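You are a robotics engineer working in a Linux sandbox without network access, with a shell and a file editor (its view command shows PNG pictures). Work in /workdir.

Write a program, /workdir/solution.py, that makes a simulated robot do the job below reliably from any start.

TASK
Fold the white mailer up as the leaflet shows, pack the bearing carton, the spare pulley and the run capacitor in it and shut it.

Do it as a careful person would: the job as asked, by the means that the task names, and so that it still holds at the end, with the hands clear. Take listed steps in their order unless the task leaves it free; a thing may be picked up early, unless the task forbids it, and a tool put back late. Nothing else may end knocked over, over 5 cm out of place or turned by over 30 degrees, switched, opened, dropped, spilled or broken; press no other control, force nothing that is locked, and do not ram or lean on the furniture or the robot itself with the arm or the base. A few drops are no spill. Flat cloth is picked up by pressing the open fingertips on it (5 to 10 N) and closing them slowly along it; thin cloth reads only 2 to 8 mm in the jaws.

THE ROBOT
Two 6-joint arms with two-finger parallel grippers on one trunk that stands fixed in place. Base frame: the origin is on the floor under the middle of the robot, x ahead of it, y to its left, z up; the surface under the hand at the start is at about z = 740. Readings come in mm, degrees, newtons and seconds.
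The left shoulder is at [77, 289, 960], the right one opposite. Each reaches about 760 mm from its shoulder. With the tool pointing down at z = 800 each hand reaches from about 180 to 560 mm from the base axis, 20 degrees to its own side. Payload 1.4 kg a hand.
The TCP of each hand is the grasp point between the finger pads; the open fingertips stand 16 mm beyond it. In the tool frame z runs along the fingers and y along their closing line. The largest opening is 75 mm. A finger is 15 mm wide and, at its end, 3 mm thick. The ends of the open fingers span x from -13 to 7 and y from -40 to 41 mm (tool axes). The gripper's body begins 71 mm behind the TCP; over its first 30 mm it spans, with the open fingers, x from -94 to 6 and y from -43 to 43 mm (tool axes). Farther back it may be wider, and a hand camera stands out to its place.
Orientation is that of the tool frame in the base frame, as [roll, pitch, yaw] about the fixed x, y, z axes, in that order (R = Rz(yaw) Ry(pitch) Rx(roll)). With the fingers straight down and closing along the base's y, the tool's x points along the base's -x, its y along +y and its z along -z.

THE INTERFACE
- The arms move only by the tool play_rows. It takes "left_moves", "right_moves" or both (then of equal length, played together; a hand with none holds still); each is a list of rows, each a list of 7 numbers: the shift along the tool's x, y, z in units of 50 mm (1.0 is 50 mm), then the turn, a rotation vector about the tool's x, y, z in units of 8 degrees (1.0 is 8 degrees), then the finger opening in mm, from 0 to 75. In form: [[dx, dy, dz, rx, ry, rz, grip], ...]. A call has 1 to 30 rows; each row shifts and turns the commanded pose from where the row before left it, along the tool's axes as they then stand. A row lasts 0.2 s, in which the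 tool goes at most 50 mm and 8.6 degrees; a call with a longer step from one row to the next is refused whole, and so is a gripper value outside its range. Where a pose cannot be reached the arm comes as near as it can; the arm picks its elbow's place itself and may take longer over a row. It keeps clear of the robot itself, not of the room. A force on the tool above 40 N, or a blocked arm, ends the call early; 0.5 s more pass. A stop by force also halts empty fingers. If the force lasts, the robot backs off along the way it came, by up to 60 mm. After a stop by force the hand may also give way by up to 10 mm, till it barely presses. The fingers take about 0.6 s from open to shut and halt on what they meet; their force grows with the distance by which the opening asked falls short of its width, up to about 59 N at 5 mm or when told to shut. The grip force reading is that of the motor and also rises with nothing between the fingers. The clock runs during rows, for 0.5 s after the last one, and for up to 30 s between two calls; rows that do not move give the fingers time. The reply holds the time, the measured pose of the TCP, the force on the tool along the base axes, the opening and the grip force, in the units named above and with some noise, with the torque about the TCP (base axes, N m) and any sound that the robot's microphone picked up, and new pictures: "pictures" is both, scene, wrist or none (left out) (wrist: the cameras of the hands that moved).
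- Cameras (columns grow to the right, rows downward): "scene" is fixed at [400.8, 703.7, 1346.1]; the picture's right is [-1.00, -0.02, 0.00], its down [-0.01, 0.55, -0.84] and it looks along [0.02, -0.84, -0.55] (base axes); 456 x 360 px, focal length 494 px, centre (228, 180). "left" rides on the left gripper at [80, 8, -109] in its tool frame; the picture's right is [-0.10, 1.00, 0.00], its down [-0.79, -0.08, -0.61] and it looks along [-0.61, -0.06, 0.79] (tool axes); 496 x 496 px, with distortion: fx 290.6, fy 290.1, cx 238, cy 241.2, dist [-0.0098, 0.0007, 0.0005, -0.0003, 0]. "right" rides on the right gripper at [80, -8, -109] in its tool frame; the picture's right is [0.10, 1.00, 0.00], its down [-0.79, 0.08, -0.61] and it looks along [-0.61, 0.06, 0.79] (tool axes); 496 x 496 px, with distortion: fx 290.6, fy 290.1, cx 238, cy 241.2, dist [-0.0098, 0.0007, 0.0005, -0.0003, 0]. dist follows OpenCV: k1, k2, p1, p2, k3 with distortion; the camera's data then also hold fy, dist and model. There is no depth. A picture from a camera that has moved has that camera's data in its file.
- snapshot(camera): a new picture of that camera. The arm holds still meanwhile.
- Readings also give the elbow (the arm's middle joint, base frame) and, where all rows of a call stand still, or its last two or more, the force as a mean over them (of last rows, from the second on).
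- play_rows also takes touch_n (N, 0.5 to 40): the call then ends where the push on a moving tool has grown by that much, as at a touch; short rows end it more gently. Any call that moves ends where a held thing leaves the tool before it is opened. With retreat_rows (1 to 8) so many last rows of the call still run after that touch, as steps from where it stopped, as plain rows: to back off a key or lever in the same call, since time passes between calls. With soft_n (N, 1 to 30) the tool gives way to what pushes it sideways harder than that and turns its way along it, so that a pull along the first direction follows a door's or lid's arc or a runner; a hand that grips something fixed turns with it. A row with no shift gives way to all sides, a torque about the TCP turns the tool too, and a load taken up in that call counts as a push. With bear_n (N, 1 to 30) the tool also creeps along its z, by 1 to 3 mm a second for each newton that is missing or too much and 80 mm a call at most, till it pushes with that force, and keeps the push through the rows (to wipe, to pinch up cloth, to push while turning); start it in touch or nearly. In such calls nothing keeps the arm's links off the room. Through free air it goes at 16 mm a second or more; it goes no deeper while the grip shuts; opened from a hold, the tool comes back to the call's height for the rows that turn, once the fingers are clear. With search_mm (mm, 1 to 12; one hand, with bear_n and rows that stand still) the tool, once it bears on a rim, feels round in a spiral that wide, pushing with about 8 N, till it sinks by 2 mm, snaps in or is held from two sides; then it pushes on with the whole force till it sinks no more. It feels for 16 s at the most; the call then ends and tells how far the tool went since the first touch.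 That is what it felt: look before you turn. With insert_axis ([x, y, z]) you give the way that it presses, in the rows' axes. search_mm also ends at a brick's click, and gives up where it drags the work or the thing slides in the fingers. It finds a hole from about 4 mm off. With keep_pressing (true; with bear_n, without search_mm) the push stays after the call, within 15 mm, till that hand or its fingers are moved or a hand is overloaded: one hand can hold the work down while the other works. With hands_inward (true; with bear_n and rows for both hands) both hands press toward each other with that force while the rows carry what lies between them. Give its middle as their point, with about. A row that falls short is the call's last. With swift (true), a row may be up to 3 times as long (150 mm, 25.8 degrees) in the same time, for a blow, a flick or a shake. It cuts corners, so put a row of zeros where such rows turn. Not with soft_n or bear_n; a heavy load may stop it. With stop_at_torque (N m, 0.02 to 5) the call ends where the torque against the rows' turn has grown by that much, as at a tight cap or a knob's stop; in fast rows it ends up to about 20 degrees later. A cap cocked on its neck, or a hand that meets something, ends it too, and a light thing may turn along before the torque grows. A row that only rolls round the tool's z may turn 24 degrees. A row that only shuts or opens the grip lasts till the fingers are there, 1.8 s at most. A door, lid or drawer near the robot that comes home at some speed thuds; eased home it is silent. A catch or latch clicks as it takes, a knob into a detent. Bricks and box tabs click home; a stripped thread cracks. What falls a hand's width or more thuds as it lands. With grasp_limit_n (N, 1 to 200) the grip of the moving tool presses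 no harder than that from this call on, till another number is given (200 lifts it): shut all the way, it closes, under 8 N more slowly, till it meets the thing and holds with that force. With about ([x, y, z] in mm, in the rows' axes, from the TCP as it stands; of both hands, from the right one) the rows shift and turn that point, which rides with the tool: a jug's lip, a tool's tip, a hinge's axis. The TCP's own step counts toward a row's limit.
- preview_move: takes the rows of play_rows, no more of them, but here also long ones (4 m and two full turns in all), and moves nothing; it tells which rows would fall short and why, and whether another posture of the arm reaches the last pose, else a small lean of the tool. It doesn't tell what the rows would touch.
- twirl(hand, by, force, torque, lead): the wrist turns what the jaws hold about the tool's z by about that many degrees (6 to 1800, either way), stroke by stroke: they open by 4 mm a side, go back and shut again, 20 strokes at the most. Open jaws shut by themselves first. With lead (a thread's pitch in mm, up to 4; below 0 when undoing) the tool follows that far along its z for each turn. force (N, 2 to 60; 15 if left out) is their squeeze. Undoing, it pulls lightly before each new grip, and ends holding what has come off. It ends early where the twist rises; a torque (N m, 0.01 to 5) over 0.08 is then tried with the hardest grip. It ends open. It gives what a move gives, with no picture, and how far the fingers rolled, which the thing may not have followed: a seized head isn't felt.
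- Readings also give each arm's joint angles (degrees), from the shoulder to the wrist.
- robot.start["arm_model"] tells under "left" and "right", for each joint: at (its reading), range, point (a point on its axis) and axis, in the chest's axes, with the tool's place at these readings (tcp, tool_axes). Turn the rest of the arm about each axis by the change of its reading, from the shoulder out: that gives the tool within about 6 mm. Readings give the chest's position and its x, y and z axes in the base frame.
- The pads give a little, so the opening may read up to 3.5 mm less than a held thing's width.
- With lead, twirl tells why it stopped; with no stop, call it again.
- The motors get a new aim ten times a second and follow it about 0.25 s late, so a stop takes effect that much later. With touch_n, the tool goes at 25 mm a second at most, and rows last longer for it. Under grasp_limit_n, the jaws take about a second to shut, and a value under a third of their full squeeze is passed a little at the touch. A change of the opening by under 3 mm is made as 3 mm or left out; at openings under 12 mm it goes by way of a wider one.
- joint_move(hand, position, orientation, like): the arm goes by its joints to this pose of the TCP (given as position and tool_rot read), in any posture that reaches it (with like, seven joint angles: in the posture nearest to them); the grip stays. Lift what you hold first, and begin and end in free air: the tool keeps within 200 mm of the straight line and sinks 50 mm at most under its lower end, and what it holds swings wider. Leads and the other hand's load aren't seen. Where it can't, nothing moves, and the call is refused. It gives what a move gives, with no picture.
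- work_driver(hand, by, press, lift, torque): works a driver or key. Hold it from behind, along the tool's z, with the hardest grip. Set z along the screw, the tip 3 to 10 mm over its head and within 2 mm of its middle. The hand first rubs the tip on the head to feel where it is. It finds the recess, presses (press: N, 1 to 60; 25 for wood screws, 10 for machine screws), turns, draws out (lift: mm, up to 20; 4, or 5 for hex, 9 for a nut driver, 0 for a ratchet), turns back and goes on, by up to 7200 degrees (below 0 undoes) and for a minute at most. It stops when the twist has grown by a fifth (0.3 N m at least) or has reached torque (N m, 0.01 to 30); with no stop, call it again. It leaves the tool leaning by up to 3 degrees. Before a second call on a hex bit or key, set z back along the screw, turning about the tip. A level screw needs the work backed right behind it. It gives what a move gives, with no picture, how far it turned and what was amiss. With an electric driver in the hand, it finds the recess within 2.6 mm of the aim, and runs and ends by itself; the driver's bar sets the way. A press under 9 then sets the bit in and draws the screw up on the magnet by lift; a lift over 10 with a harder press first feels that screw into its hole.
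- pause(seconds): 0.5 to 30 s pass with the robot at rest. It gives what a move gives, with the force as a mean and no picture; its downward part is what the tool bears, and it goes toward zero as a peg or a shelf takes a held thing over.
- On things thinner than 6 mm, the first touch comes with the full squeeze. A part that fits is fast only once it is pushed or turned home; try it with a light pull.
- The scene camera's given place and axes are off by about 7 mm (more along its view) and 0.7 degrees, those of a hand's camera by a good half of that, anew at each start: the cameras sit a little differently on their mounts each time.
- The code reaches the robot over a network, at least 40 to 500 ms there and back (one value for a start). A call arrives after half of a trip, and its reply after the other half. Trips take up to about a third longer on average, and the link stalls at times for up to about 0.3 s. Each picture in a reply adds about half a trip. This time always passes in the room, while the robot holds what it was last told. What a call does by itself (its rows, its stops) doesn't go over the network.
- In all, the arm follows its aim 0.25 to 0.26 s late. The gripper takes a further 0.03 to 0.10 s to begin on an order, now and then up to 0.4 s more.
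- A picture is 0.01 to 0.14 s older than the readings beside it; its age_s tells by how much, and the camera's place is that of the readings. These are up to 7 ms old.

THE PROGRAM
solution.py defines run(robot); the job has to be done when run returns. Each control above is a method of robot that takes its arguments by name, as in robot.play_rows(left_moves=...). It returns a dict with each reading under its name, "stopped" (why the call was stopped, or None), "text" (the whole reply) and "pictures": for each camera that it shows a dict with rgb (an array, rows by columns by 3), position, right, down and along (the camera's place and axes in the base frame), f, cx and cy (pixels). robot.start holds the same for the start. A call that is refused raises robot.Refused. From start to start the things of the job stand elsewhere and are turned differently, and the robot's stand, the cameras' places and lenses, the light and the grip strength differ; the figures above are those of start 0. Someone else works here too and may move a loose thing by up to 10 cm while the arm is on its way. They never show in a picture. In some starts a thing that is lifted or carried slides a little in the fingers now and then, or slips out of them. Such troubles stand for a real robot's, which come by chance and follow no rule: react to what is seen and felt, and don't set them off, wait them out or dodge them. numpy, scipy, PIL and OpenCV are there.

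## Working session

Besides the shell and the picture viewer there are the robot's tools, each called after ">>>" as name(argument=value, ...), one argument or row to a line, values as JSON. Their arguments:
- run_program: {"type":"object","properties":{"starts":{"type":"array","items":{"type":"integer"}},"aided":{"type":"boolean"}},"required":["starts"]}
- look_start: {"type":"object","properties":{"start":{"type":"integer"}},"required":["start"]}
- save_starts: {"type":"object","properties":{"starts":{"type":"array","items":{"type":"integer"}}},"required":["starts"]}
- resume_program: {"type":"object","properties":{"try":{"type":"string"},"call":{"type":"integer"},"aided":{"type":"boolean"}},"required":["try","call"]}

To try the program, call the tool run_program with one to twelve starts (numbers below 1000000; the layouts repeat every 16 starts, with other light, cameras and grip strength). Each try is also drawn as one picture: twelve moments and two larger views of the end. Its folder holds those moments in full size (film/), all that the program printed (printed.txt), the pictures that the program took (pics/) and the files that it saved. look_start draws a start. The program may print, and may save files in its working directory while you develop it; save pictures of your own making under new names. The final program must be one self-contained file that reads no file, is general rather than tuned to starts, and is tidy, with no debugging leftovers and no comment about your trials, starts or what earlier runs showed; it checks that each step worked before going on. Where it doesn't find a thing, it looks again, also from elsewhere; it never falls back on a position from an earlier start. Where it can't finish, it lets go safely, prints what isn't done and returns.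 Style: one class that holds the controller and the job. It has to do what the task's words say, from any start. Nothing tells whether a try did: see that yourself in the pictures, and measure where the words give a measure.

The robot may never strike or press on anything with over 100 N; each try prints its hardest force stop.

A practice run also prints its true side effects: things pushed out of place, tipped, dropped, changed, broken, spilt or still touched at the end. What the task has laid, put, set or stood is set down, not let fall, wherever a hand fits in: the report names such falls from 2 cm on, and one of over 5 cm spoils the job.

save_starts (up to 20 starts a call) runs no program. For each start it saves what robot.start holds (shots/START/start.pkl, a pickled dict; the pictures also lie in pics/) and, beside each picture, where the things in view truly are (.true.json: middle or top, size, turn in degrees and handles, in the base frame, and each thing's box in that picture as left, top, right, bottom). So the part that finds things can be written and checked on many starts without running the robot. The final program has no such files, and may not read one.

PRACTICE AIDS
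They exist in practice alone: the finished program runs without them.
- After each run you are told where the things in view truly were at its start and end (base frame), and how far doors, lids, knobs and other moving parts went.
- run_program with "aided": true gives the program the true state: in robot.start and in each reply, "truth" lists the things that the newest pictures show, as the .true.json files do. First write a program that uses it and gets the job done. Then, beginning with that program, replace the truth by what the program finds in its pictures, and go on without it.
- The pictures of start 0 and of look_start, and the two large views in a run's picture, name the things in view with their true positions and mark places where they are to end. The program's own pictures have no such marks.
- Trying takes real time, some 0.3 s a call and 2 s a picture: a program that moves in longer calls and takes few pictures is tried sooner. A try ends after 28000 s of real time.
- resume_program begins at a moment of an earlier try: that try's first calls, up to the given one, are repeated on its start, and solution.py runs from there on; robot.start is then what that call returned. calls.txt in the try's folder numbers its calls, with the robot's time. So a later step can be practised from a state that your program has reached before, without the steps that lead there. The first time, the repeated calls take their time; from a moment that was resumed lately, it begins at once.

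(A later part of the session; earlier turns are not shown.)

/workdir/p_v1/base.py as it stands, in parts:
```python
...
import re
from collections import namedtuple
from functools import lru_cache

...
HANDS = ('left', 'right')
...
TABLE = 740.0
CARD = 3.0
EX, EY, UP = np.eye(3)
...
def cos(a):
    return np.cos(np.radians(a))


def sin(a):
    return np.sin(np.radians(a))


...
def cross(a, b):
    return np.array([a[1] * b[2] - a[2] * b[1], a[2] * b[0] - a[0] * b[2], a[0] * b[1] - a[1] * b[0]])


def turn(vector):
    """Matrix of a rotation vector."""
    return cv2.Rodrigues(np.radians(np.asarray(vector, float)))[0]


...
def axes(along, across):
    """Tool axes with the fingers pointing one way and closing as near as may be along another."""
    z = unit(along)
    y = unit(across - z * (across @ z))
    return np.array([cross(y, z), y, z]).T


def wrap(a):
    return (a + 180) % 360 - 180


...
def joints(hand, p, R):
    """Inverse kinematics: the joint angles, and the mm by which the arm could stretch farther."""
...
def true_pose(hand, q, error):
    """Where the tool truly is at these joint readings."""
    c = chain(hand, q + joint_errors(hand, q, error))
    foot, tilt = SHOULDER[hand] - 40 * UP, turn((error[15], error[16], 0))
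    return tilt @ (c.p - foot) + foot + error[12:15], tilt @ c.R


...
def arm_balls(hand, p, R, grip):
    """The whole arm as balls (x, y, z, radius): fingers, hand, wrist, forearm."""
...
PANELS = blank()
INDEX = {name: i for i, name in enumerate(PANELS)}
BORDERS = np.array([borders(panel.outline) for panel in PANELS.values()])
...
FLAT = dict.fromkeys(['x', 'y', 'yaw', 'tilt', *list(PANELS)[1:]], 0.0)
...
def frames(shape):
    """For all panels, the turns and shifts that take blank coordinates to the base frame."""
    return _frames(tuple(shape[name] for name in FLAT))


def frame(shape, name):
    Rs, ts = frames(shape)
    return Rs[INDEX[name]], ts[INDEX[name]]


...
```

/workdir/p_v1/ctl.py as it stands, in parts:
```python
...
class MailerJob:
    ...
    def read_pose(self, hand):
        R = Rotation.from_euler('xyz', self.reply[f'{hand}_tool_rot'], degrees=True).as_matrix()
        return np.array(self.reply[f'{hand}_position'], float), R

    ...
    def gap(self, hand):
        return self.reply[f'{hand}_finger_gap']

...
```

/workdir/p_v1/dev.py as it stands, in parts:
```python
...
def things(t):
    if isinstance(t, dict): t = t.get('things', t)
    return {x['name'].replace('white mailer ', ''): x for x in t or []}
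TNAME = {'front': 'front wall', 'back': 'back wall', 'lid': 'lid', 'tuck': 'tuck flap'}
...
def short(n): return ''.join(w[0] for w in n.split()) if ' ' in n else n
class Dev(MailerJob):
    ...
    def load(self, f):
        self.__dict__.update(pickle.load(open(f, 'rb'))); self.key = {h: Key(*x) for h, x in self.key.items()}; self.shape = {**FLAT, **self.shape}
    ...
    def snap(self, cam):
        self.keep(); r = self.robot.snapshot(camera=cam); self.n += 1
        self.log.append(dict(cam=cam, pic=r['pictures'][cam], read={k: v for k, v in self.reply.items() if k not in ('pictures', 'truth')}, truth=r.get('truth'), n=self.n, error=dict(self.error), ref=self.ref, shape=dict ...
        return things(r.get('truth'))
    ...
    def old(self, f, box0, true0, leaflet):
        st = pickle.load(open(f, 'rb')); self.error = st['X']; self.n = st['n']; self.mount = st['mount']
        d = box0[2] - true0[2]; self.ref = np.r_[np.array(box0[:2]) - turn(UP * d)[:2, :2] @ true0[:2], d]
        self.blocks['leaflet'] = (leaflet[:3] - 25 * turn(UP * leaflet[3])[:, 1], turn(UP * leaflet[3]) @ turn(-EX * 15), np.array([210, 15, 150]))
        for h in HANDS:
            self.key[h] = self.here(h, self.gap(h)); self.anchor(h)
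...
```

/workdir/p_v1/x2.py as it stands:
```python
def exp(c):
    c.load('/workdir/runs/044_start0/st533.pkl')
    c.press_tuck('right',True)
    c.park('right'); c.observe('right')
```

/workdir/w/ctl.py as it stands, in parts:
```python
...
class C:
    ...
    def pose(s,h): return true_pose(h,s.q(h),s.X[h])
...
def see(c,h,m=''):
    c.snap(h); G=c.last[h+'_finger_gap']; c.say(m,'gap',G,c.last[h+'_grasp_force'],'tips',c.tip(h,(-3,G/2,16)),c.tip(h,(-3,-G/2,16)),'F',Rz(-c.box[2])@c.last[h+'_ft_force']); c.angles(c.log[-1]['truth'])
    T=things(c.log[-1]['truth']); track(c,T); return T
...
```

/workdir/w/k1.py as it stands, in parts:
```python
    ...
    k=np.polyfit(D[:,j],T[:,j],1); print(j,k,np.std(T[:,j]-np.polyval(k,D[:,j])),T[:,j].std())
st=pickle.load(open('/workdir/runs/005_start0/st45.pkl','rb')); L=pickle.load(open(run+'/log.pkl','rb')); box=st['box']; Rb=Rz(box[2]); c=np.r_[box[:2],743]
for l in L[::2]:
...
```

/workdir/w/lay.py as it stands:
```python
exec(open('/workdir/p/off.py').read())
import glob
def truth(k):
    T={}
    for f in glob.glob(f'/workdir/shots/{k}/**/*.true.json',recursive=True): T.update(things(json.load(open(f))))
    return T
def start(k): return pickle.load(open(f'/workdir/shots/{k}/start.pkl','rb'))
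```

View /workdir/w/v.png

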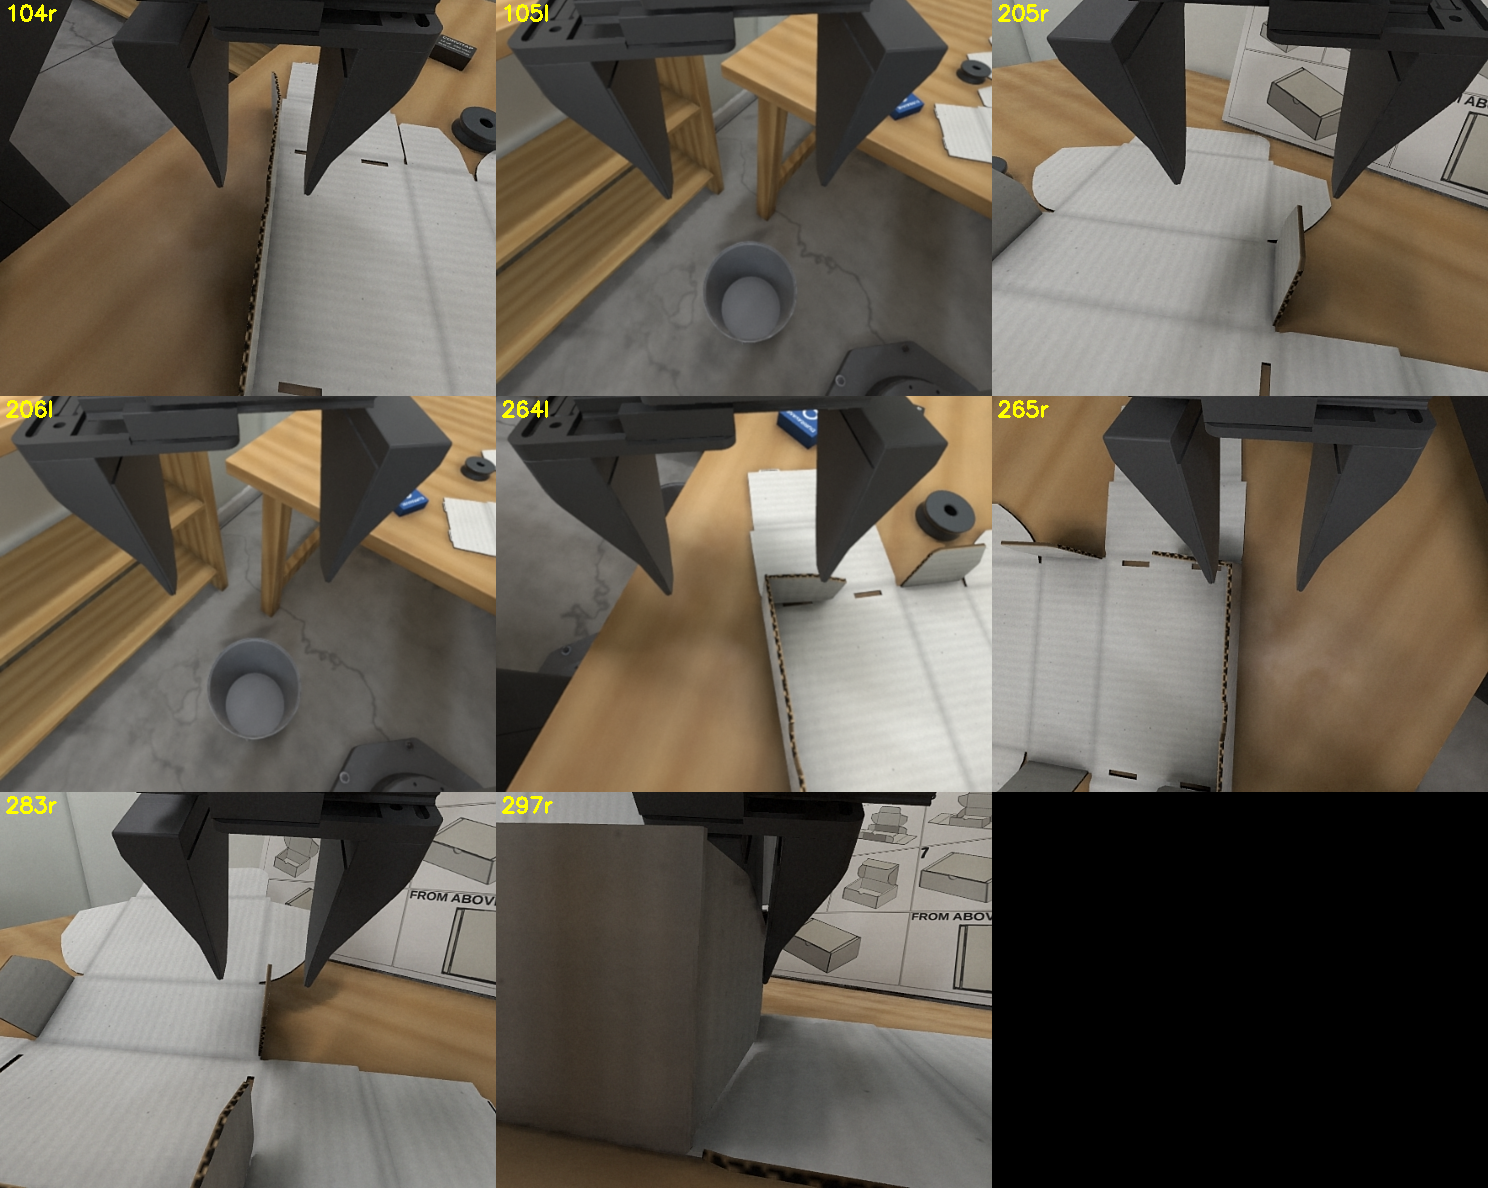

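```bash
cd /workdir
cat > p/sight.py <<'E'


# ---------------------------------------------------------------- pictures

def ramp(value, low, high):
    return np.clip((value - low) / (high - low), 0, 1)


def project(view, points):
    """Pixels and depths of points."""
    local = (points - view.t) @ view.R
    depth = np.maximum(local[..., 2], 1)
    x, y = local[..., 0] / depth, local[..., 1] / depth
    k1, k2, p1, p2 = view.lens.get('dist', np.zeros(4))[:4]
    r2 = np.minimum(x * x + y * y, 4)
    radial = 1 + r2 * (k1 + k2 * r2)
    u = x * radial + 2 * p1 * x * y + p2 * (r2 + 2 * x * x)
    v = y * radial + 2 * p2 * x * y + p1 * (r2 + 2 * y * y)
    f = view.lens['f']
    return np.stack([f * u + view.lens['cx'], view.lens.get('fy', f) * v + view.lens['cy']], -1), depth


def look_up(image, pixels, outside=0):
    """The values of an image (or a stack of images in its last axis) at pixels."""
    u, v = np.rint(pixels[..., 0]).astype(int), np.rint(pixels[..., 1]).astype(int)
    rows, columns = image.shape[:2]
    return np.where((u >= 0) & (u < columns) & (v >= 0) & (v < rows), image[v % rows, u % columns], outside)


def make_view(camera, picture, t, R, spread, balls, tint):
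    """A picture with its camera's true pose, sorted into table, card and dark things.

    `spread` is the doubt about that pose (mm, degrees), `balls` the robot, `tint` the colour of the card.
    """
    view = SimpleNamespace(camera=camera, lens=picture, t=t, R=R, spread=np.repeat(spread, 3), strengths={})
    log = np.log(cv2.GaussianBlur(picture['rgb'].astype('f4'), (0, 0), 0.7) + 8)
    view.red, view.blue = log[..., 0], log[..., 2]
    view.warmth = cv2.GaussianBlur(view.red - view.blue, (0, 0), 1) - tint
    view.wood = ramp(view.warmth, 0.22, 0.4)
    view.light = ramp(log[..., 1], np.log(58), np.log(80))
    view.card = (1 - view.wood) * view.light * ramp(view.warmth, -0.5, -0.3)
    view.robot = np.full(view.red.shape, 1e4, 'f4')
    local = (balls[:, :3] - t) @ R
    ring = np.c_[cos(np.arange(0, 360, 30)), sin(np.arange(0, 360, 30))]
    for i in np.argsort(-local[:, 2]):
        centre, radius = balls[i, :3], balls[i, 3] + 2 + local[i, 2] / 150
        if local[i, 2] > radius + 10:
            outline = project(view, centre + radius * ring @ axes(centre - t, R[:, 0])[:, :2].T)[0]
            cv2.fillConvexPoly(view.robot, np.clip(outline, -3000, 3000).astype('i4'), float(local[i, 2]))
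    if camera in HANDS:
        view.robot[round(picture['cy'] + 0.3 * picture['f']):] = 0
    return view


# ---------------------------------------------------------------- seeing the mailer

def rim():
    """Points along the panels' borders: panel, place, the way out, and the crease there (0 at a cut edge)."""
    found = []
    for name, panel in PANELS.items():
        for a, b in zip(panel.outline, np.roll(panel.outline, -1, 0)):
            length = np.linalg.norm(b - a)
            out, count = np.r_[(b - a)[::-1] * (1, -1) / length, 0], round(length / 6)
            for t in (np.arange(count) + 0.5) / max(count, 1):
                point = np.r_[a + (b - a) * t, 0]
                beside = list(PANELS)[(BORDERS @ (*(point + out * 0.5)[:2], 1)).max(1).argmin()]
                crease = INDEX[name] if beside == panel.parent else INDEX[beside] * (PANELS[beside].parent == name)
                notch = name == 'front' and abs(point[0]) < 14 and not crease
                tab = 'inner' in name and abs(point[0]) > 223 and 17 < abs(point[1]) < 45
                if not notch and not tab:
                    found.append((INDEX[name], point, out, crease))
    return [np.array(column) for column in zip(*found)]


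def carries(name, other):
    """Whether a crease moves the other panel."""
    return other is not None and (other == name or carries(name, PANELS[other].parent))


RIM_PANEL, RIM_POINT, RIM_OUT, RIM_CREASE = rim()
CARRIES = np.array([[carries(name, other) for name in PANELS] for other in PANELS])
Edges = namedtuple('Edges', 'panel point pixel normal faint weight')
DIRECTIONS = 16


def hits(shape, eye, points):
    """Where the rays from an eye through points meet each panel, in mm beyond the point (nan for a miss)."""
    Rs, ts = frames(shape)
    origin, rays = (eye - ts[:, None]) @ Rs, (points - eye) @ Rs
    share = -origin[..., 2] / np.where(rays[..., 2] == 0, 1e-9, rays[..., 2])
    met = origin[..., :2] + rays[..., :2] * share[..., None]
    inside = (BORDERS[..., :2] @ met.transpose(0, 2, 1) + BORDERS[..., 2:]).max(1) < 0
    return np.where(inside & (share > 0), (share - 1) * np.linalg.norm(points - eye, axis=1), np.nan)


def edges(shape, view):
    """The edges that a camera should see.  Their normals point from the card to its darker side, unless faint."""
    Rs, ts = frames(shape)
    R = Rs[RIM_PANEL]
    point, out = np.einsum('nij,nj->ni', R, RIM_POINT) + ts[RIM_PANEL], np.einsum('nij,nj->ni', R, RIM_OUT)
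    ray = (view.t - point) / np.linalg.norm(view.t - point, axis=1)[:, None]
    facing = np.sum(ray * R[..., 2], 1)
    face = R[..., 2] * np.sign(facing)[:, None] * CARD / 2
    cut = RIM_CREASE == 0
    fold = np.array([0, *(shape[name] for name in list(PANELS)[1:])])[RIM_CREASE] * np.sign(facing)
    point = point - out * (np.clip(fold / 60, -1.1, 1.5))[:, None]
    band = cut & (np.sum(ray * out, 1) * CARD * view.lens['f'] > 1.2 * np.linalg.norm(view.t - point, axis=1))
    beyond = hits(shape, view.t, point + np.where(band[:, None], -face, face) + out)
    beyond[RIM_PANEL, np.arange(len(point))] = np.nan
    seen, backed_by_card = ~(beyond < -3).any(0) & (cut | (np.abs(fold) > 25)), (beyond >= -3).any(0)
    near, far = np.flatnonzero(seen), np.flatnonzero(seen & band & backed_by_card)
    i, side = np.r_[near, far], np.r_[np.ones(len(near)), -np.ones(len(far))][:, None]
    point, along = point[i] + face[i] * side, np.cross(out[i], face[i]) * 2 / CARD
    pixel, depth = project(view, point)
    tangent = project(view, point + along)[0] - pixel
    size = np.linalg.norm(tangent, axis=1) + 1e-9
    normal = tangent[:, ::-1] * (1, -1) / size[:, None]
    width = np.sum(normal * (project(view, point + np.where(side > 0, out[i], face[i]))[0] - pixel), 1)
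    normal *= np.where(width < 0, -1, 1)[:, None]
    weight = np.minimum(size, 1.3) * np.where(side[:, 0] > 0, ramp(np.abs(width), 0.05, 0.25), 0.6)
    keep = (look_up(view.robot, pixel) > depth) & (depth > 40) & (weight > 0.05) & (point[:, 2] > TABLE - 2)
    return Edges(*(a[keep] for a in (RIM_PANEL[i], point, pixel, normal, (backed_by_card & ~band)[i], weight)))


def strength(step, card, wood, faint):
    """How well a fall in brightness suits an edge of the card, given what lies on its inner side."""
    return card * np.where(faint, 0.5 * ramp(np.abs(step), 0.02, 0.09) - 0.1, ramp(step, 0.03, 0.17) - 0.3) - 0.7 * wood


def strength_maps(view, slack):
    """For each direction and kind of edge, the best strength within some pixels, at half the picture's size."""
    if slack not in view.strengths:
        if slack > 1:
            kernel = cv2.getStructuringElement(cv2.MORPH_ELLIPSE, (slack + 1, slack + 1))
            maps = [cv2.GaussianBlur(cv2.dilate(m, kernel), (0, 0), slack / 4) for m in strength_maps(view, 1)]
        else:
            gx, gy = (cv2.Sobel(view.blue, -1, *order, scale=-1 / 8) for order in ((1, 0), (0, 1)))
            maps = []
            for faint in (False, True):
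                for a in np.arange(DIRECTIONS) * 360 / DIRECTIONS:
                    c, s = float(cos(a)), float(sin(a))
                    step = gx * c + gy * s
                    step = np.sign(step) * np.maximum(np.abs(step) - 0.7 * np.abs(gy * c - gx * s), 0)
                    card, wood = (np.roll(m, (round(3 * s), round(3 * c)), (0, 1)) for m in (view.card, view.wood))
                    m = cv2.dilate(strength(step, card, wood, faint), np.ones((3, 3)))
                    maps.append(cv2.blur(m, (3, 3))[::2, ::2])
        view.strengths[slack] = np.array(maps, 'f4')
    return view.strengths[slack]


def scores(view, e, pixels, slack):
    """How well the edges suit the picture where they fall on these pixels, give or take `slack` mm."""
    scale = view.lens['f'] / np.median(project(view, e.point)[1]) if len(e.point) else 1
    maps = strength_maps(view, int(2 ** np.clip(np.rint(np.log2(slack * scale)), 0, 4)))
    kind = np.rint(np.arctan2(*e.normal.T[::-1]) / (2 * np.pi) * DIRECTIONS).astype(int) % DIRECTIONS + DIRECTIONS * e.faint
    u, v = (np.clip(np.rint(pixels[..., k] / 2).astype(int), 0, maps.shape[2 - k] - 1) for k in (0, 1))
    return (maps[kind, v, u] * (look_up(view.robot, pixels) > 400)) @ e.weight


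def score(views, shape, slack):
    return sum(scores(view, e, e.pixel, slack) for view in views for e in [edges(shape, view)])


def search_place(views, shape, reach, twist, step, count=1):
    """The best few places for the mailer within a reach and a twist of where it is thought to be."""
    line = np.arange(-(reach // step), reach // step + 1) * step
    shifts = np.array([(x, y, 0) for x in line for y in line if np.hypot(x, y) <= reach + step / 2], 'f4')
    yaws = np.arange(-(twist // (step * 0.45)), twist // (step * 0.45) + 1) * step * 0.45 + shape['yaw']
    table = np.zeros((len(yaws), len(shifts)))
    for row, yaw in zip(table, yaws):
        for view in views:
            e = edges({**shape, 'yaw': yaw}, view)
            e = Edges(*(a[::1 + len(shifts) // 150] for a in e))
            row += scores(view, e, project(view, e.point + shifts[:, None])[0], step * 0.7)
    found = []
    for _ in range(count):
        i, j = np.unravel_index(table.argmax(), table.shape)
        found.append({**shape, 'x': shape['x'] + shifts[j, 0], 'y': shape['y'] + shifts[j, 1], 'yaw': yaws[i]})
        table[np.ix_(np.abs(wrap(yaws - yaws[i])) < step, np.linalg.norm(shifts - shifts[j], axis=1) < 2.5 * step)] = -1e9
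    return found


def search_crease(views, shape, name, expected, spread):
    """The shape with one crease at the angle that suits the pictures best."""
    angles = [a for a in expected + np.arange(-(spread * 2.5 // 4), spread * 2.5 // 4 + 1) * 4 if -25 < a < 140]
    best = max(angles or [expected], key=lambda a: score(views, {**shape, name: a}, 2.5) - ((a - expected) / spread) ** 2 / 2)
    return {**shape, name: best}


def match(view, e, reach):
    """For each edge, the way along its normal to the best edge in the picture, and that one's strength."""
    offsets = np.arange(-reach - 4, reach + 4.01, 0.5)
    pixels = (e.pixel[:, None, None] + e.normal[:, None, None] * offsets[:, None, None]
              + (e.normal[:, ::-1] * (1, -1))[:, None, None] * np.array([-1.5, 0, 1.5])[:, None])
    blue = map_coordinates(view.blue, [pixels[..., 1], pixels[..., 0]], order=1, mode='nearest').mean(2)
    inner, middle = pixels[:, 2:-14, 1], pixels[:, 8:-8, 1]
    bright = np.exp(blue)
    slope = bright[:, 7:-9] - bright[:, 9:-7]
    slope = np.where(e.faint[:, None], np.abs(slope), slope)
    fit = strength((blue[:, 6:-10] - blue[:, 10:-6]) / 2, look_up(view.card, inner), look_up(view.wood, inner), e.faint[:, None])
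    peak = (slope >= np.roll(slope, 1, 1)) & (slope >= np.roll(slope, -1, 1)) & (look_up(view.robot, middle) > 400)
    peak[:, [0, -1]] = False
    fit = fit * peak
    k, n = np.clip((fit * (1 - 0.3 * np.abs(offsets[8:-8]) / reach)).argmax(1), 1, fit.shape[1] - 2), np.arange(len(fit))
    a, b, c = (slope[n, k + j] for j in (-1, 0, 1))
    return offsets[8:-8][k] + 0.5 * np.clip((a - c) / (2 * (a - 2 * b + c) - 1e-6), -1, 1), np.maximum(fit[n, k], 0)


def levers(shape, view, e):
    """Pixels that the edges move per mm or degree of the shape's values and of the camera's pose."""
    pull = np.array([np.sum((project(view, e.point + d * 0.1)[0] - e.pixel) * e.normal, 1) * 10 for d in np.eye(3)]).T

    def about(point):
        return np.radians(np.cross(e.point - point, pull))

    Rs, ts = frames(shape)
    columns = [pull[:, 0], pull[:, 1], about(ts[0])[:, 2], np.zeros(len(pull))]
    for i, panel in list(enumerate(PANELS.values()))[1:]:
        columns.append(about(Rs[i] @ panel.hinge + ts[i]) @ Rs[i] @ cross(panel.out, UP) * CARRIES[e.panel, i])
    return np.array(columns).T, -np.c_[pull, about(view.t)]


def refine(views, shape, expected, spread, reaches=(8, 5, 3, 3)):
    """Fit the shape and the cameras' poses to the edges.

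    Returns the shape, the doubt left in its values, the views with their poses corrected,
    and the share of the sharp edges that were found.
    """
    views, n = [copy(view) for view in views], len(FLAT)
    prior = 1 / np.r_[[spread[name] for name in FLAT], np.ravel([view.spread for view in views])] ** 2
    origin = np.array([expected[name] for name in FLAT])
    x = np.r_[np.array([shape[name] for name in FLAT]) - origin, np.zeros(6 * len(views))]
    for reach in reaches:
        rows, misses, weights, sharp = [], [], [], []
        for i, view in enumerate(views):
            e = edges(shape, view)
            miss, fit = match(view, e, reach)
            J = np.zeros((len(miss), len(x)))
            J[:, :n], J[:, n + 6 * i:n + 6 * i + 6] = levers(shape, view, e)
            rows.append(J)
            misses.append(miss)
            weights.append(fit * e.weight)
            sharp.append(e.weight * ~e.faint * np.maximum(*(look_up(m, e.pixel - 3 * e.normal) for m in (view.light, view.wood))))
        J, miss, weight, sharp = (np.concatenate(a) for a in (rows, misses, weights, sharp))
        step = np.zeros(len(x))
        for width in (reach, reach / 2, reach / 3):
            w = weight / (1 + ((miss - J @ step) / width) ** 2) ** 2 / reach
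            H = J.T @ (J * w[:, None]) + np.diag(prior)
            step = np.linalg.solve(H, J.T @ (w * miss) - prior * x)
        x += step
        shape = dict(zip(FLAT, origin + x[:n]))
        for i, view in enumerate(views):
            part = slice(n + 6 * i, n + 6 * i + 6)
            view.t, view.R = view.t + step[part][:3], turn(step[part][3:]) @ view.R
            view.information = J[:, part].T @ (J[:, part] * w[:, None])
    found = sharp @ ((weight > 0.1) & (np.abs(miss - J @ step) < 2)) / (sharp.sum() + 5)
    return shape, dict(zip(FLAT, np.sqrt(np.diag(np.linalg.inv(H))))), views, found
E
sed -i 's/^from collections import namedtuple/from collections import namedtuple\nfrom copy import copy/; s/^from functools import lru_cache/from functools import lru_cache\nfrom types import SimpleNamespace/' p/base.py
cat > w/ds.py <<'E'
exec(open('/workdir/p/off.py').read())
import glob
def camR(p):
    U,_,V=np.linalg.svd(np.c_[p['right'],p['down'],p['along']]); return U@V
def pose_of(r,h): return np.array(r[h+'_position']),Rotation.from_euler('xyz',r[h+'_tool_rot'],degrees=True).as_matrix()
def true_shape(T,shape,ref):
    shape={**FLAT,**shape}
    for n,t in TNAME.items():
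        if t in T: shape[n]=T[t]['now']
    R = turn(UP * ref[2]); cal = lambda p: R @ np.array(p, float) + (*ref[:2], 0); A, B = [], []
    for n, t in TNAME.items():
        if t in T:
            Rs, ts = frame({**shape, 'x': 0, 'y': 0, 'yaw': 0, 'tilt': 0}, n); P = PANELS[n]
            mid = np.r_[P.hinge[:2] + np.abs(cross(P.out, UP))[:2] * (P.outline.min(0) + P.outline.max(0)) / 2, 0]
            if 'wing' not in n and 'ear' not in n: A.append((Rs @ mid + ts)[:2]); B.append(cal(T[t]['pivot'])[:2])
    if len(A)>2:
        A, B = np.array(A) @ (1, 1j), np.array(B) @ (1, 1j); r = np.sum((B - B.mean()) * np.conj(A - A.mean())); r /= abs(r); c = B.mean() - r * A.mean()
        shape.update(x=c.real, y=c.imag, yaw=np.degrees(np.angle(r)))
    return shape
def groups(run):
    L=pickle.load(open(glob.glob(f'/workdir/runs/{run}*')[0]+'/log.pkl','rb')); G=[]
    for l in L:
        if G and l['n']==G[-1][-1]['n']+1: G[-1].append(l)
        else: G.append([l])
    return G
S0=pickle.load(open('/workdir/shots/0/start.pkl','rb')); MOUNT={}
for h in HANDS:
    p,R=pose_of(S0,h); pic=S0['pictures'][h]; MOUNT[h]=(R.T@(pic['position']-p),R.T@camR(pic))
def view_of(l):
    balls=[]; cam=l['cam']; pic=l['pic']
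    for h in HANDS:
        p,R=pose_of(l['read'],h)
        if h==cam: R=camR(pic)@MOUNT[h][1].T; p=pic['position']-R@MOUNT[h][0]
        e=l['error'][h]; p,R=true_pose(h,joints(h,p,R)[0],e); balls.append(arm_balls(h,p,R,l['read'][h+'_finger_gap']))
        if h==cam: t,Rc=p+R@(MOUNT[h][0]+e[:3]),R@MOUNT[h][1]@turn(e[3:6])
    if cam=='scene':
        Q=turn(UP*l['ref'][2]); t,Rc=Q@pic['position']+(*l['ref'][:2],0),Q@camR(pic)
    return make_view(cam,pic,t,Rc,(7,.7) if cam=='scene' else (1,.25),np.vstack(balls),0.03)
def overlay(view,shape,k=1.3):
    im=view.lens['rgb'].copy(); im[view.robot<400]=im[view.robot<400]//2+np.array([60,0,60],'u1'); im=cv2.resize(im,None,fx=k,fy=k); e=edges(shape,view)
    for p,f in zip(e.pixel,e.faint): cv2.circle(im,tuple(np.rint((p+.5)*k-.5).astype(int).tolist()),1,(0,90,255) if f else (255,0,0),-1)
    if view.camera!='scene': im=im[::-1,::-1][int(100*k):]
    return cv2.resize(np.ascontiguousarray(im),(int(496*k),int(396*k)))
def mosaic(ims,k=3,f='/workdir/w/v.png'):
    k=min(k,len(ims))
    while len(ims)%k: ims.append(ims[0]*0)
    cv2.imwrite(f,np.vstack([np.hstack(ims[i:i+k]) for i in range(0,len(ims),k)])[...,::-1])
def truth_of(g):
    T={}
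    for l in g: T.update(things(l['truth']))
    return true_shape(T,g[0]['shape'],g[0]['ref'])
E
cat > w/t.py <<'E'
exec(open('/workdir/w/ds.py').read())
ims=[]
for run,ns in (('031',(104,264,265)),('041',(388,457,499))):
  for g in groups(run):
    for l in g:
        if l['n'] in ns:
            t0=time.time(); v=view_of(l); t1=time.time(); s=truth_of(g); e=edges(s,v); t2=time.time(); strength_maps(v,1); t3=time.time()
            r=refine([v],s,s,{**dict.fromkeys(FLAT,3),'tilt':.1}); print(l['n'],len(e.pixel),np.array([t1-t0,t2-t1,t3-t2,time.time()-t3])*1e3,r[3],{k:round(r[0][k]-s[k],1) for k in s if abs(r[0][k]-s[k])>.5})
            ims.append(overlay(v,s))
mosaic(ims)
E
python3 w/t.py
```

```text
104 164 [ 27.2   4.9 180.4  18.7] 0.7794636647505829 {'x': np.float64(-2.1), 'y': np.float64(0.9), 'yaw': np.float64(-1.2), 'front': np.float64(1.5), 'back': np.float64(1.9), 'left outer': np.float64(1.2)}
264 179 [ 12.5   3.  129.7  19.9] 0.9345587255662221 {'left back ear': np.float64(-1.0)}
265 216 [  8.5   2.4 107.8  20.4] 0.8902625401188258 {'x': np.float64(-0.7), 'left front ear': np.float64(1.2)}
388 0 [  6.7   2.6 103.7  10.1] 0.0 {}
457 380 [ 8.7  2.9 82.3 24.3] 0.6670920513159591 {'x': np.float64(1.3), 'y': np.float64(-1.7)}
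499 178 [ 9.2  2.4 75.7 18.1] 0.1859310290972527 {'x': np.float64(0.6), 'yaw': np.float64(-1.4), 'back': np.float64(-0.5)}
```

View /workdir/w/v.png

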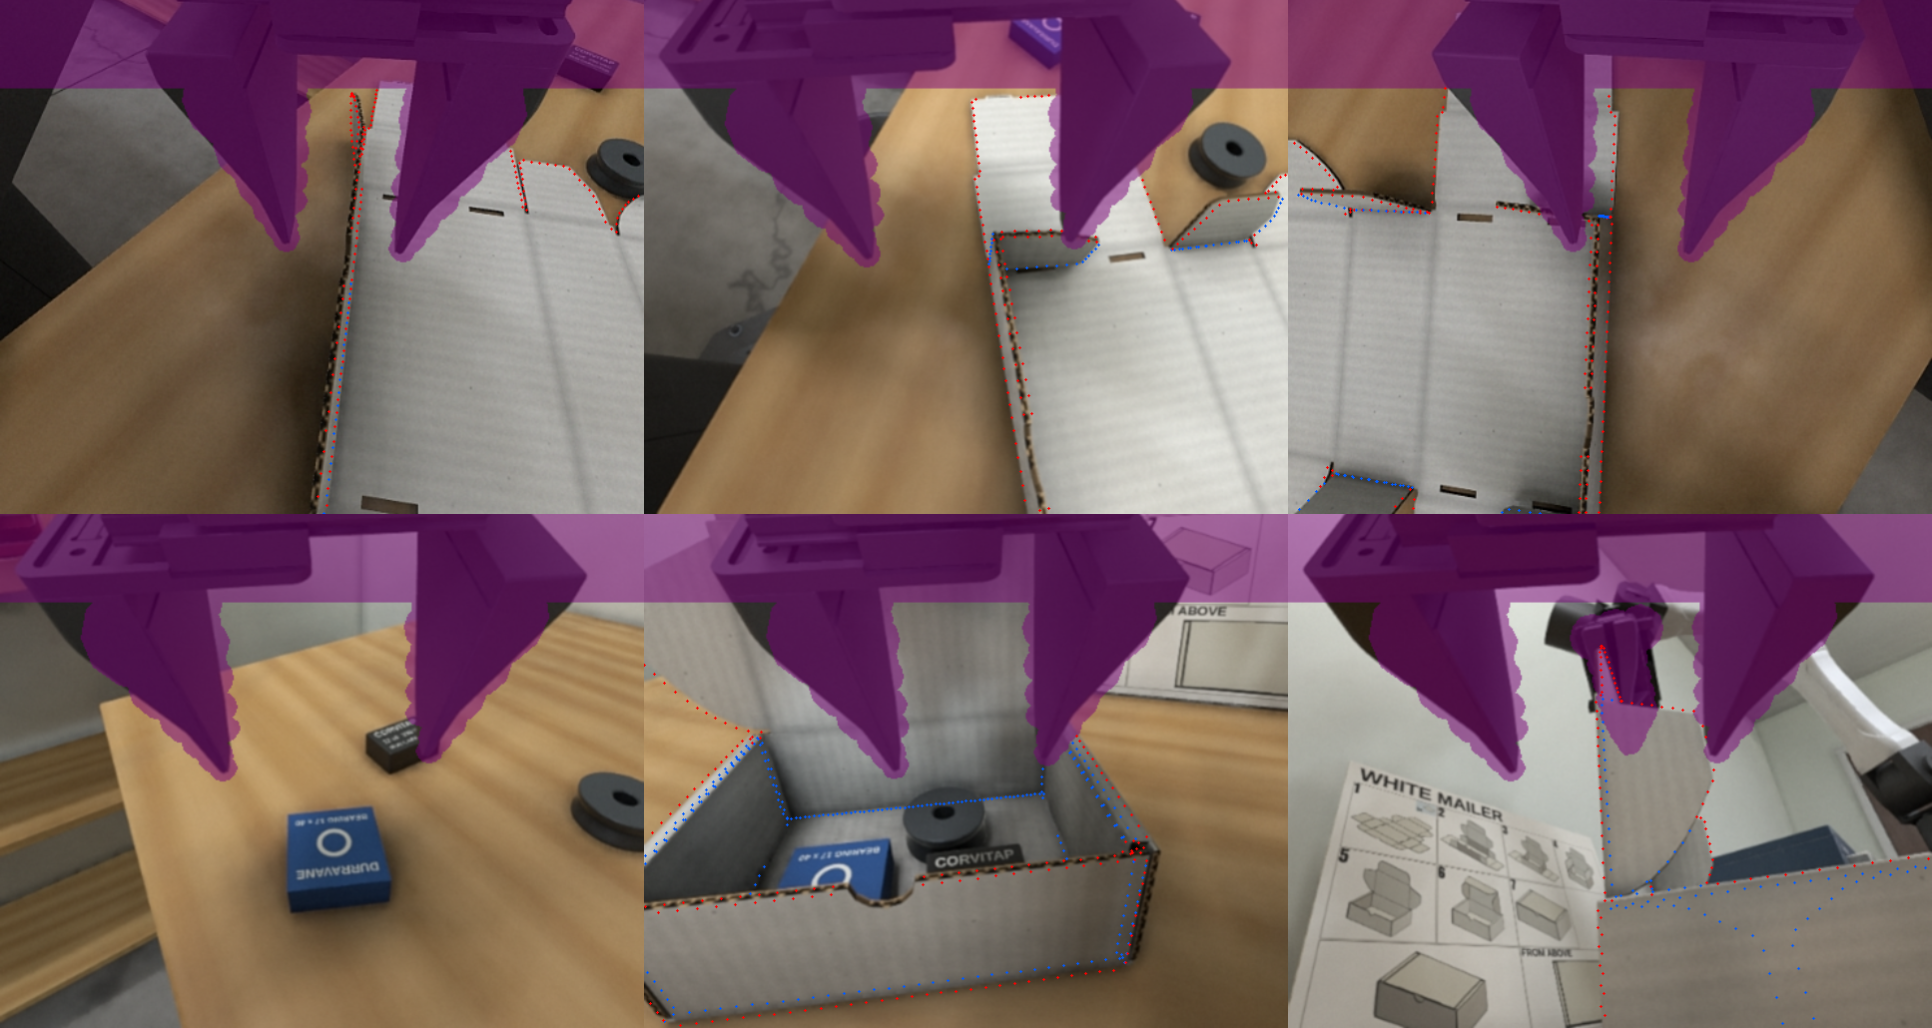

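```bash
cd /workdir; python3 - <<'E'
s=open('p/sight.py').read()
s=s.replace("""    seen, backed_by_card = ~(beyond < -3).any(0) & (cut | (np.abs(fold) > 25)), (beyond >= -3).any(0)
""","""    seen = ~(beyond < np.where(RIM_CREASE == np.arange(len(Rs))[:, None], -5, -1)).any(0) & (cut | (np.abs(fold) > 25))
    backed_by_card = ~np.isnan(beyond).all(0)
""")
s=s.replace("""    point = point - out * (np.clip(fold / 60, -1.1, 1.5))[:, None]
""","""    point = point - out * np.clip(fold / 60, -1.1, 1.5)[:, None]
""")
s+='''

Fit = namedtuple('Fit', 'score shape doubt views found')


def locate(views, expected, spread):
    """The mailer's shape from pictures, given what is expected and by how much each value may be off."""
    reach, twist = 2.5 * spread['x'], min(2.5 * spread['yaw'], 180)
    step = np.clip(reach / 7, 3, 14)
    fits = []
    for shape in search_place(views, expected, reach, twist, step, 2 + int(step / 3)):
        shape = search_place(views, shape, step, step * 0.5, 2.5)[0]
        for name in list(PANELS)[1:]:
            if spread[name] > 2.5:
                shape = search_crease(views, shape, name, expected[name], spread[name])
        shape, doubt, better, found = refine(views, shape, expected, spread)
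        surprise = sum(((shape[name] - expected[name]) / spread[name]) ** 2 for name in FLAT)
        fits.append(Fit(score(better, shape, 1) - surprise / 2, shape, doubt, better, found))
    return max(fits, key=lambda fit: fit.score)
'''
open('p/sight.py','w').write(s)
E
cat > w/t.py <<'E'
exec(open('/workdir/w/ds.py').read())
rng=np.random.default_rng(0)
for run in sys.argv[1:]:
  for g in groups(run):
    if g[-1]['cam']!='scene': continue
    s=truth_of(g); old={**FLAT,**g[0]['shape']}; V=[view_of(l) for l in g if l['cam']!='scene' and l['read'][l['cam']+'_finger_gap']>15]
    sp={k:(18 if abs(s[k]-old[k])>6 else 2 if abs(s[k])>3 else 1) for k in FLAT}; sp.update(x=10,y=10,yaw=4,tilt=.1)
    ex={k:s[k]+np.clip(rng.normal(),-2,2)*sp[k] for k in FLAT}; t0=time.time()
    f=locate(V,ex,sp); print(run,g[0]['n'],[len(edges(s,v).pixel) for v in V],f'{time.time()-t0:.1f}s sc {f.score:.0f}/{score(V,s,1):.0f} found {f.found:.2f}',' '.join(f"{short(k)}:{f.shape[k]-s[k]:.1f}~{f.doubt[k]:.1f}" for k in s if sp[k]>3))
E
python3 w/t.py 031 041 045
```

```text
031 80 [163, 41] 0.9s sc 70/40 found 0.78 x:0.2~1.4 y:-1.8~1.6 yaw:-0.3~0.3 front:-0.5~0.5 lfe:-1.6~6.6
031 95 [156, 47] 0.6s sc 65/42 found 0.85 x:-2.2~1.6 y:-0.5~1.8 yaw:-1.2~0.4 rfe:10.2~9.0
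031 104 [164, 49] 0.3s sc 67/44 found 0.81 x:-3.3~1.3 y:1.3~1.8 yaw:-1.0~0.3
031 113 [106, 43] 0.3s sc 86/28 found 0.91 x:1.6~1.4 y:1.5~1.3 yaw:-0.0~0.3
031 122 [109, 32] 0.5s sc 83/59 found 0.90 x:0.6~1.4 y:1.4~1.3 yaw:-0.2~0.3 lbe:-0.2~1.3
031 132 [109, 31] 0.5s sc 84/76 found 0.89 x:-0.2~1.4 y:1.5~1.3 yaw:-0.2~0.3 lbe:-0.4~1.2
031 141 [130, 28] 0.5s sc 91/91 found 0.94 x:-0.1~1.4 y:1.1~1.3 yaw:-0.2~0.3 lbe:-2.1~1.6
031 148 [134, 29] 0.5s sc 91/65 found 0.93 x:0.2~1.4 y:0.7~1.3 yaw:-0.2~0.3 lbe:-0.7~0.7
031 155 [137, 31] 0.5s sc 87/79 found 0.90 x:-0.0~1.4 y:0.7~1.3 yaw:-0.1~0.3 lbe:-0.9~0.8
031 164 [119, 31] 0.5s sc 91/66 found 0.92 x:-0.7~1.3 y:-2.2~1.3 yaw:-0.2~0.3 rbe:-0.8~1.4
031 173 [118, 32] 0.5s sc 89/60 found 0.91 x:-1.4~1.3 y:-1.2~1.3 yaw:-0.2~0.3 rbe:0.0~1.2
031 182 [140, 33] 0.5s sc 91/61 found 0.90 x:-0.3~1.3 y:-2.1~1.3 yaw:-0.0~0.3 rbe:-0.5~1.0
031 189 [166, 34] 0.6s sc 98/61 found 0.86 x:-1.2~1.2 y:-1.5~1.2 yaw:-0.1~0.3 rbe:0.4~0.6
031 198 [172, 34] 0.3s sc 99/77 found 0.85 x:-1.7~1.2 y:-0.4~1.3 yaw:0.1~0.3
031 205 [177, 33] 0.5s sc 101/75 found 0.85 x:-1.3~1.2 y:-0.9~1.3 yaw:0.0~0.3 rbe:0.3~0.6
031 230 [195] 0.4s sc 48/35 found 0.72 x:0.8~1.5 y:-1.9~1.6 yaw:-0.4~0.3 lfe:-0.4~11.2 rfe:0.8~1.5
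031 234 [215, 142] 0.4s sc 146/78 found 0.84 x:-0.0~1.0 y:-0.7~1.1 yaw:-0.0~0.2
031 260 [200] 0.4s sc 80/75 found 0.87 x:0.2~1.4 y:0.9~1.5 yaw:0.2~0.3 lfe:1.2~1.2 rfe:26.5~18.0
031 264 [179, 216] 0.6s sc 165/145 found 0.91 x:-0.7~1.0 y:0.7~1.1 yaw:-0.1~0.2 rfe:-0.5~1.3
031 268 [218, 45] 0.4s sc 103/91 found 0.88 x:-1.1~1.3 y:-0.2~1.4 yaw:-0.3~0.3
031 283 [243, 40] 0.6s sc 89/16 found 0.79 x:-2.4~1.3 y:0.2~1.2 yaw:-0.2~0.3 back:0.3~0.8
031 296 [40] 0.2s sc 16/15 found 0.82 x:-3.7~5.9 y:6.6~3.6 yaw:0.6~1.7
031 335 [297] 0.6s sc 94/99 found 0.68 x:0.8~1.3 y:-0.1~1.3 yaw:-0.7~0.3 lfe:16.4~10.3 lo:-0.3~0.8 lt:7.8~6.5 li:-6.7~6.8
041 388 [0, 373] 0.4s sc 82/86 found 0.76 x:-0.9~2.1 y:-1.7~2.0 yaw:-0.6~0.4
041 402 [369, 307] 0.4s sc 173/176 found 0.74 x:1.4~1.0 y:-0.7~1.1 yaw:-0.2~0.2
041 411 [378] 0.2s sc 81/84 found 0.79 x:-0.8~2.1 y:-1.6~2.1 yaw:-0.5~0.4
041 415 [139, 378] 0.4s sc 118/119 found 0.65 x:-1.0~1.6 y:0.5~1.5 yaw:-0.4~0.4
041 429 [231, 322] 0.4s sc 106/100 found 0.52 x:1.1~1.2 y:0.9~1.2 yaw:-0.2~0.3
041 439 [378] 0.2s sc 87/86 found 0.80 x:-1.1~2.0 y:-1.2~2.0 yaw:-0.2~0.4
041 443 [0, 378] 0.4s sc 87/86 found 0.78 x:1.2~2.0 y:0.5~2.0 yaw:-0.3~0.4
041 457 [369, 265] 0.4s sc 164/151 found 0.71 x:0.7~1.0 y:-1.8~1.2 yaw:-0.4~0.3
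041 476 [396] 0.3s sc 66/82 found 0.51 x:0.1~1.8 y:-1.3~1.7 yaw:-0.1~0.4 rw:1.3~1.6
041 483 [0, 365] 0.3s sc 68/67 found 0.65 x:-1.7~2.2 y:-0.6~2.5 yaw:-0.1~0.4
041 499 [150] 0.3s sc 4/6 found 0.26 x:0.0~4.0 y:1.8~5.1 yaw:3.2~1.5 lw:-29.5~12.3
041 504 [0, 275] 0.3s sc 64/36 found 0.71 x:-1.0~2.0 y:-1.0~1.7 yaw:0.4~0.4
041 516 [326, 0] 0.7s sc 67/9 found 0.57 x:-3.5~1.8 y:0.5~1.7 yaw:-0.1~0.5 lid:-0.1~2.4 tuck:-1.9~1.6
041 544 [215, 3] 0.7s sc 75/54 found 0.79 x:0.1~1.3 y:-0.7~1.3 yaw:0.0~0.4 lid:-0.4~0.6 tuck:0.3~0.8
045 560 [243, 0] 0.7s sc 39/66 found 0.53 x:-0.1~1.9 y:-0.3~2.1 yaw:-0.2~0.4 lid:1.7~1.6 tuck:-26.7~17.2
045 564 [376, 0] 0.4s sc 91/80 found 0.50 x:-3.8~2.2 y:0.2~2.3 yaw:-0.4~0.4
```

```bash
cd /workdir; cat > w/t.py <<'E'
exec(open('/workdir/w/ds.py').read()); exec(open('/workdir/w/lay.py').read().split('\n',1)[1])
for k in range(16):
    S=start(k); T=truth(k); m=T['white mailer']; out=[]; t0=time.time()
    balls=np.vstack([arm_balls(h,*pose_of(S,h),75) for h in HANDS])
    for cam,pic in S['pictures'].items():
        v=make_view(cam,pic,pic['position'],camR(pic),(7,.7) if cam=='scene' else (8,3),balls,0.03)
        f=locate([v],{**FLAT,'x':370,'y':-120,'yaw':-90},{**dict.fromkeys(FLAT,.01),'x':130,'y':130,'yaw':100})
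        out.append(f"{cam[0]} {f.score:4.0f} {f.found:.2f} {np.hypot(f.shape['x']-m['centre'][0],f.shape['y']-m['centre'][1]):3.0f} {wrap(f.shape['yaw']-m['yaw']):4.0f}")
    print(k,' | '.join(out),f'{time.time()-t0:.0f}s',np.array(S['left_position']).round(),np.array(S['right_position']).round(),[(n[:7],t['centre'],t.get('yaw')) for n,t in T.items() if 'leaf' in n or 'cart ' in n])
E
sed -i 's|e = Edges(\*(a\[::1 + len(shifts) // 150\] for a in e))|e = Edges(*(a[::1 + (len(shifts) > 150) * len(e.point) // 120] for a in e))|' p/sight.py; python3 w/t.py
```

```text
0 s   59 0.77  12   -1 | r  124 0.94  13   -1 | l   61 0.93   3   -2 4s [320.  93. 952.] [ 345. -188.  951.] []
1 s   45 0.73  16   -0 | r  121 0.96  10    1 | l  -17 0.14 336  135 3s [306. 386. 990.] [ 309. -247.  996.] []
2 s   52 0.74   9   -0 | r  123 0.94   6   -1 | l   55 0.92   3   -0 3s [273.  -1. 952.] [ 288. -304.  952.] []
3 s   43 0.72   8   -0 | r  145 0.95   2    3 | l   -3 0.27  69   87 3s [285. 431. 994.] [ 337. -206.  951.] []
4 s   43 0.71   8    0 | r  144 0.94   4    2 | l   -5 0.27  63   28 3s [293. 394. 951.] [272.   9. 952.] []
5 s   52 0.76   5    0 | r  106 0.92   4   -2 | l   63 0.95  13   -2 3s [269.  42. 952.] [ 315. -239.  976.] []
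6 s   60 0.73   8   -0 | r  115 0.91   1   -0 | l  -23 0.20 416  153 3s [379. 440. 950.] [ 297. -260. 1008.] []
7 s   68 0.78  14   -0 | r  112 0.94   4    1 | l  -13 0.00  77   50 3s [289. 421. 981.] [ 333. -211.  989.] []
8 s   92 0.92   9   -1 | r   64 0.87   4    1 | l   59 0.86  16    1 3s [319. 229. 950.] [269. -43. 952.] []
9 s   64 0.83  10    0 | r  116 0.97  10    4 | l    0 0.00  88   72 3s [372. 454. 950.] [ 317. -232.  951.] []
10 s   62 0.76   5    0 | r  124 0.94   4   -1 | l  -13 0.00 111   25 3s [298. 401. 950.] [ 308. -247.  952.] []
11 s   55 0.72  13    0 | r  118 0.95   6    5 | l    0 0.00  98   34 3s [370. 458. 951.] [ 318. -234.  984.] []
12 s   17 0.59  21    0 | r  127 0.93   9   -1 | l   68 0.92   6   -1 3s [ 240.  312. 1006.] [270.  37. 950.] []
13 s   55 0.71  10   -1 | r  111 0.93   8   -5 | l  -20 0.00 105   76 3s [ 281.  434. 1013.] [ 341. -198.  976.] []
14 s   41 0.78   6    0 | r  117 0.95  10   -0 | l   59 0.94  27   -4 3s [269.  49. 952.] [ 313. -240.  952.] []
15 s   22 0.62   7   -0 | r  131 0.94   6   -1 | l   -7 0.25  69   90 3s [327. 379. 951.] [272.  27. 951.] []
```

```bash
cd /workdir; cat > w/t.py <<'E'
import cv2,numpy as np
ims=[cv2.resize(cv2.imread(f'/workdir/shots/{k}/pics/000_scene.png'),None,fx=1.5,fy=1.5) for k in (1,15,8,14)]
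ims=[(255*(i/255.)**.7).astype('u1') for i in ims]
cv2.imwrite('/workdir/w/v.png',np.vstack([np.hstack(ims[:2]),np.hstack(ims[2:])]))
E
python3 w/t.py; cat w/ortho.py | head -30; grep -h -i "leaflet\|cart\|trolley" runs/045_start0/printed.txt runs/045_start0/calls.txt | head -3
```

```text
import pickle, numpy as np, cv2
from PIL import Image
def proj(p,P):
    d=P-p['position']; z=d@p['along']; x=d@p['right']/z; y=d@p['down']/z
    if 'dist' in p:
        k=p['dist']; r2=x*x+y*y; s=1+k[0]*r2+k[1]*r2*r2
        x,y=x*s+2*k[2]*x*y+k[3]*(r2+2*x*x), y*s+k[2]*(r2+2*y*y)+2*k[3]*x*y
    return np.where(z>0,p['f']*x+p['cx'],-9),p.get('fy',p['f'])*y+p['cy']
if __name__=='__main__':
  ims=[]
  for s in range(16):
    d=pickle.load(open(f'shots/{s}/start.pkl','rb'))
    sc=3.2
    xs=1200-np.arange(400)*sc; ys=750-np.arange(480)*sc
    P=np.stack(np.broadcast_arrays(xs[:,None],ys[None,:],740.),-1)
    out=np.zeros((400,480,3),np.uint8)
    for c in ['left','right','scene']:
        p=d['pictures'][c]; u,v=proj(p,P)
        im=cv2.remap(p['rgb'],u.astype('f4'),v.astype('f4'),cv2.INTER_LINEAR)
        m=(im.max(-1)>60)|((out.max(-1)==0))
        out[m]=im[m]
    f=lambda x,y:(int((750-y)/sc),int((1200-x)/sc))
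    for y in (300,-300):
        cv2.circle(out,f(60,y),5,(255,0,0),-1); cv2.circle(out,f(60,y),int(535/sc),(255,0,0),1)
    cv2.drawMarker(out,f(330,0),(0,255,0))
    cv2.putText(out,str(s),(5,25),0,0.8,(255,255,0),2)
    ims.append(out)
  Image.fromarray(np.vstack([np.hstack(ims[i*4:i*4+4]) for i in range(4)])).save(f'w/ortho.png')
```

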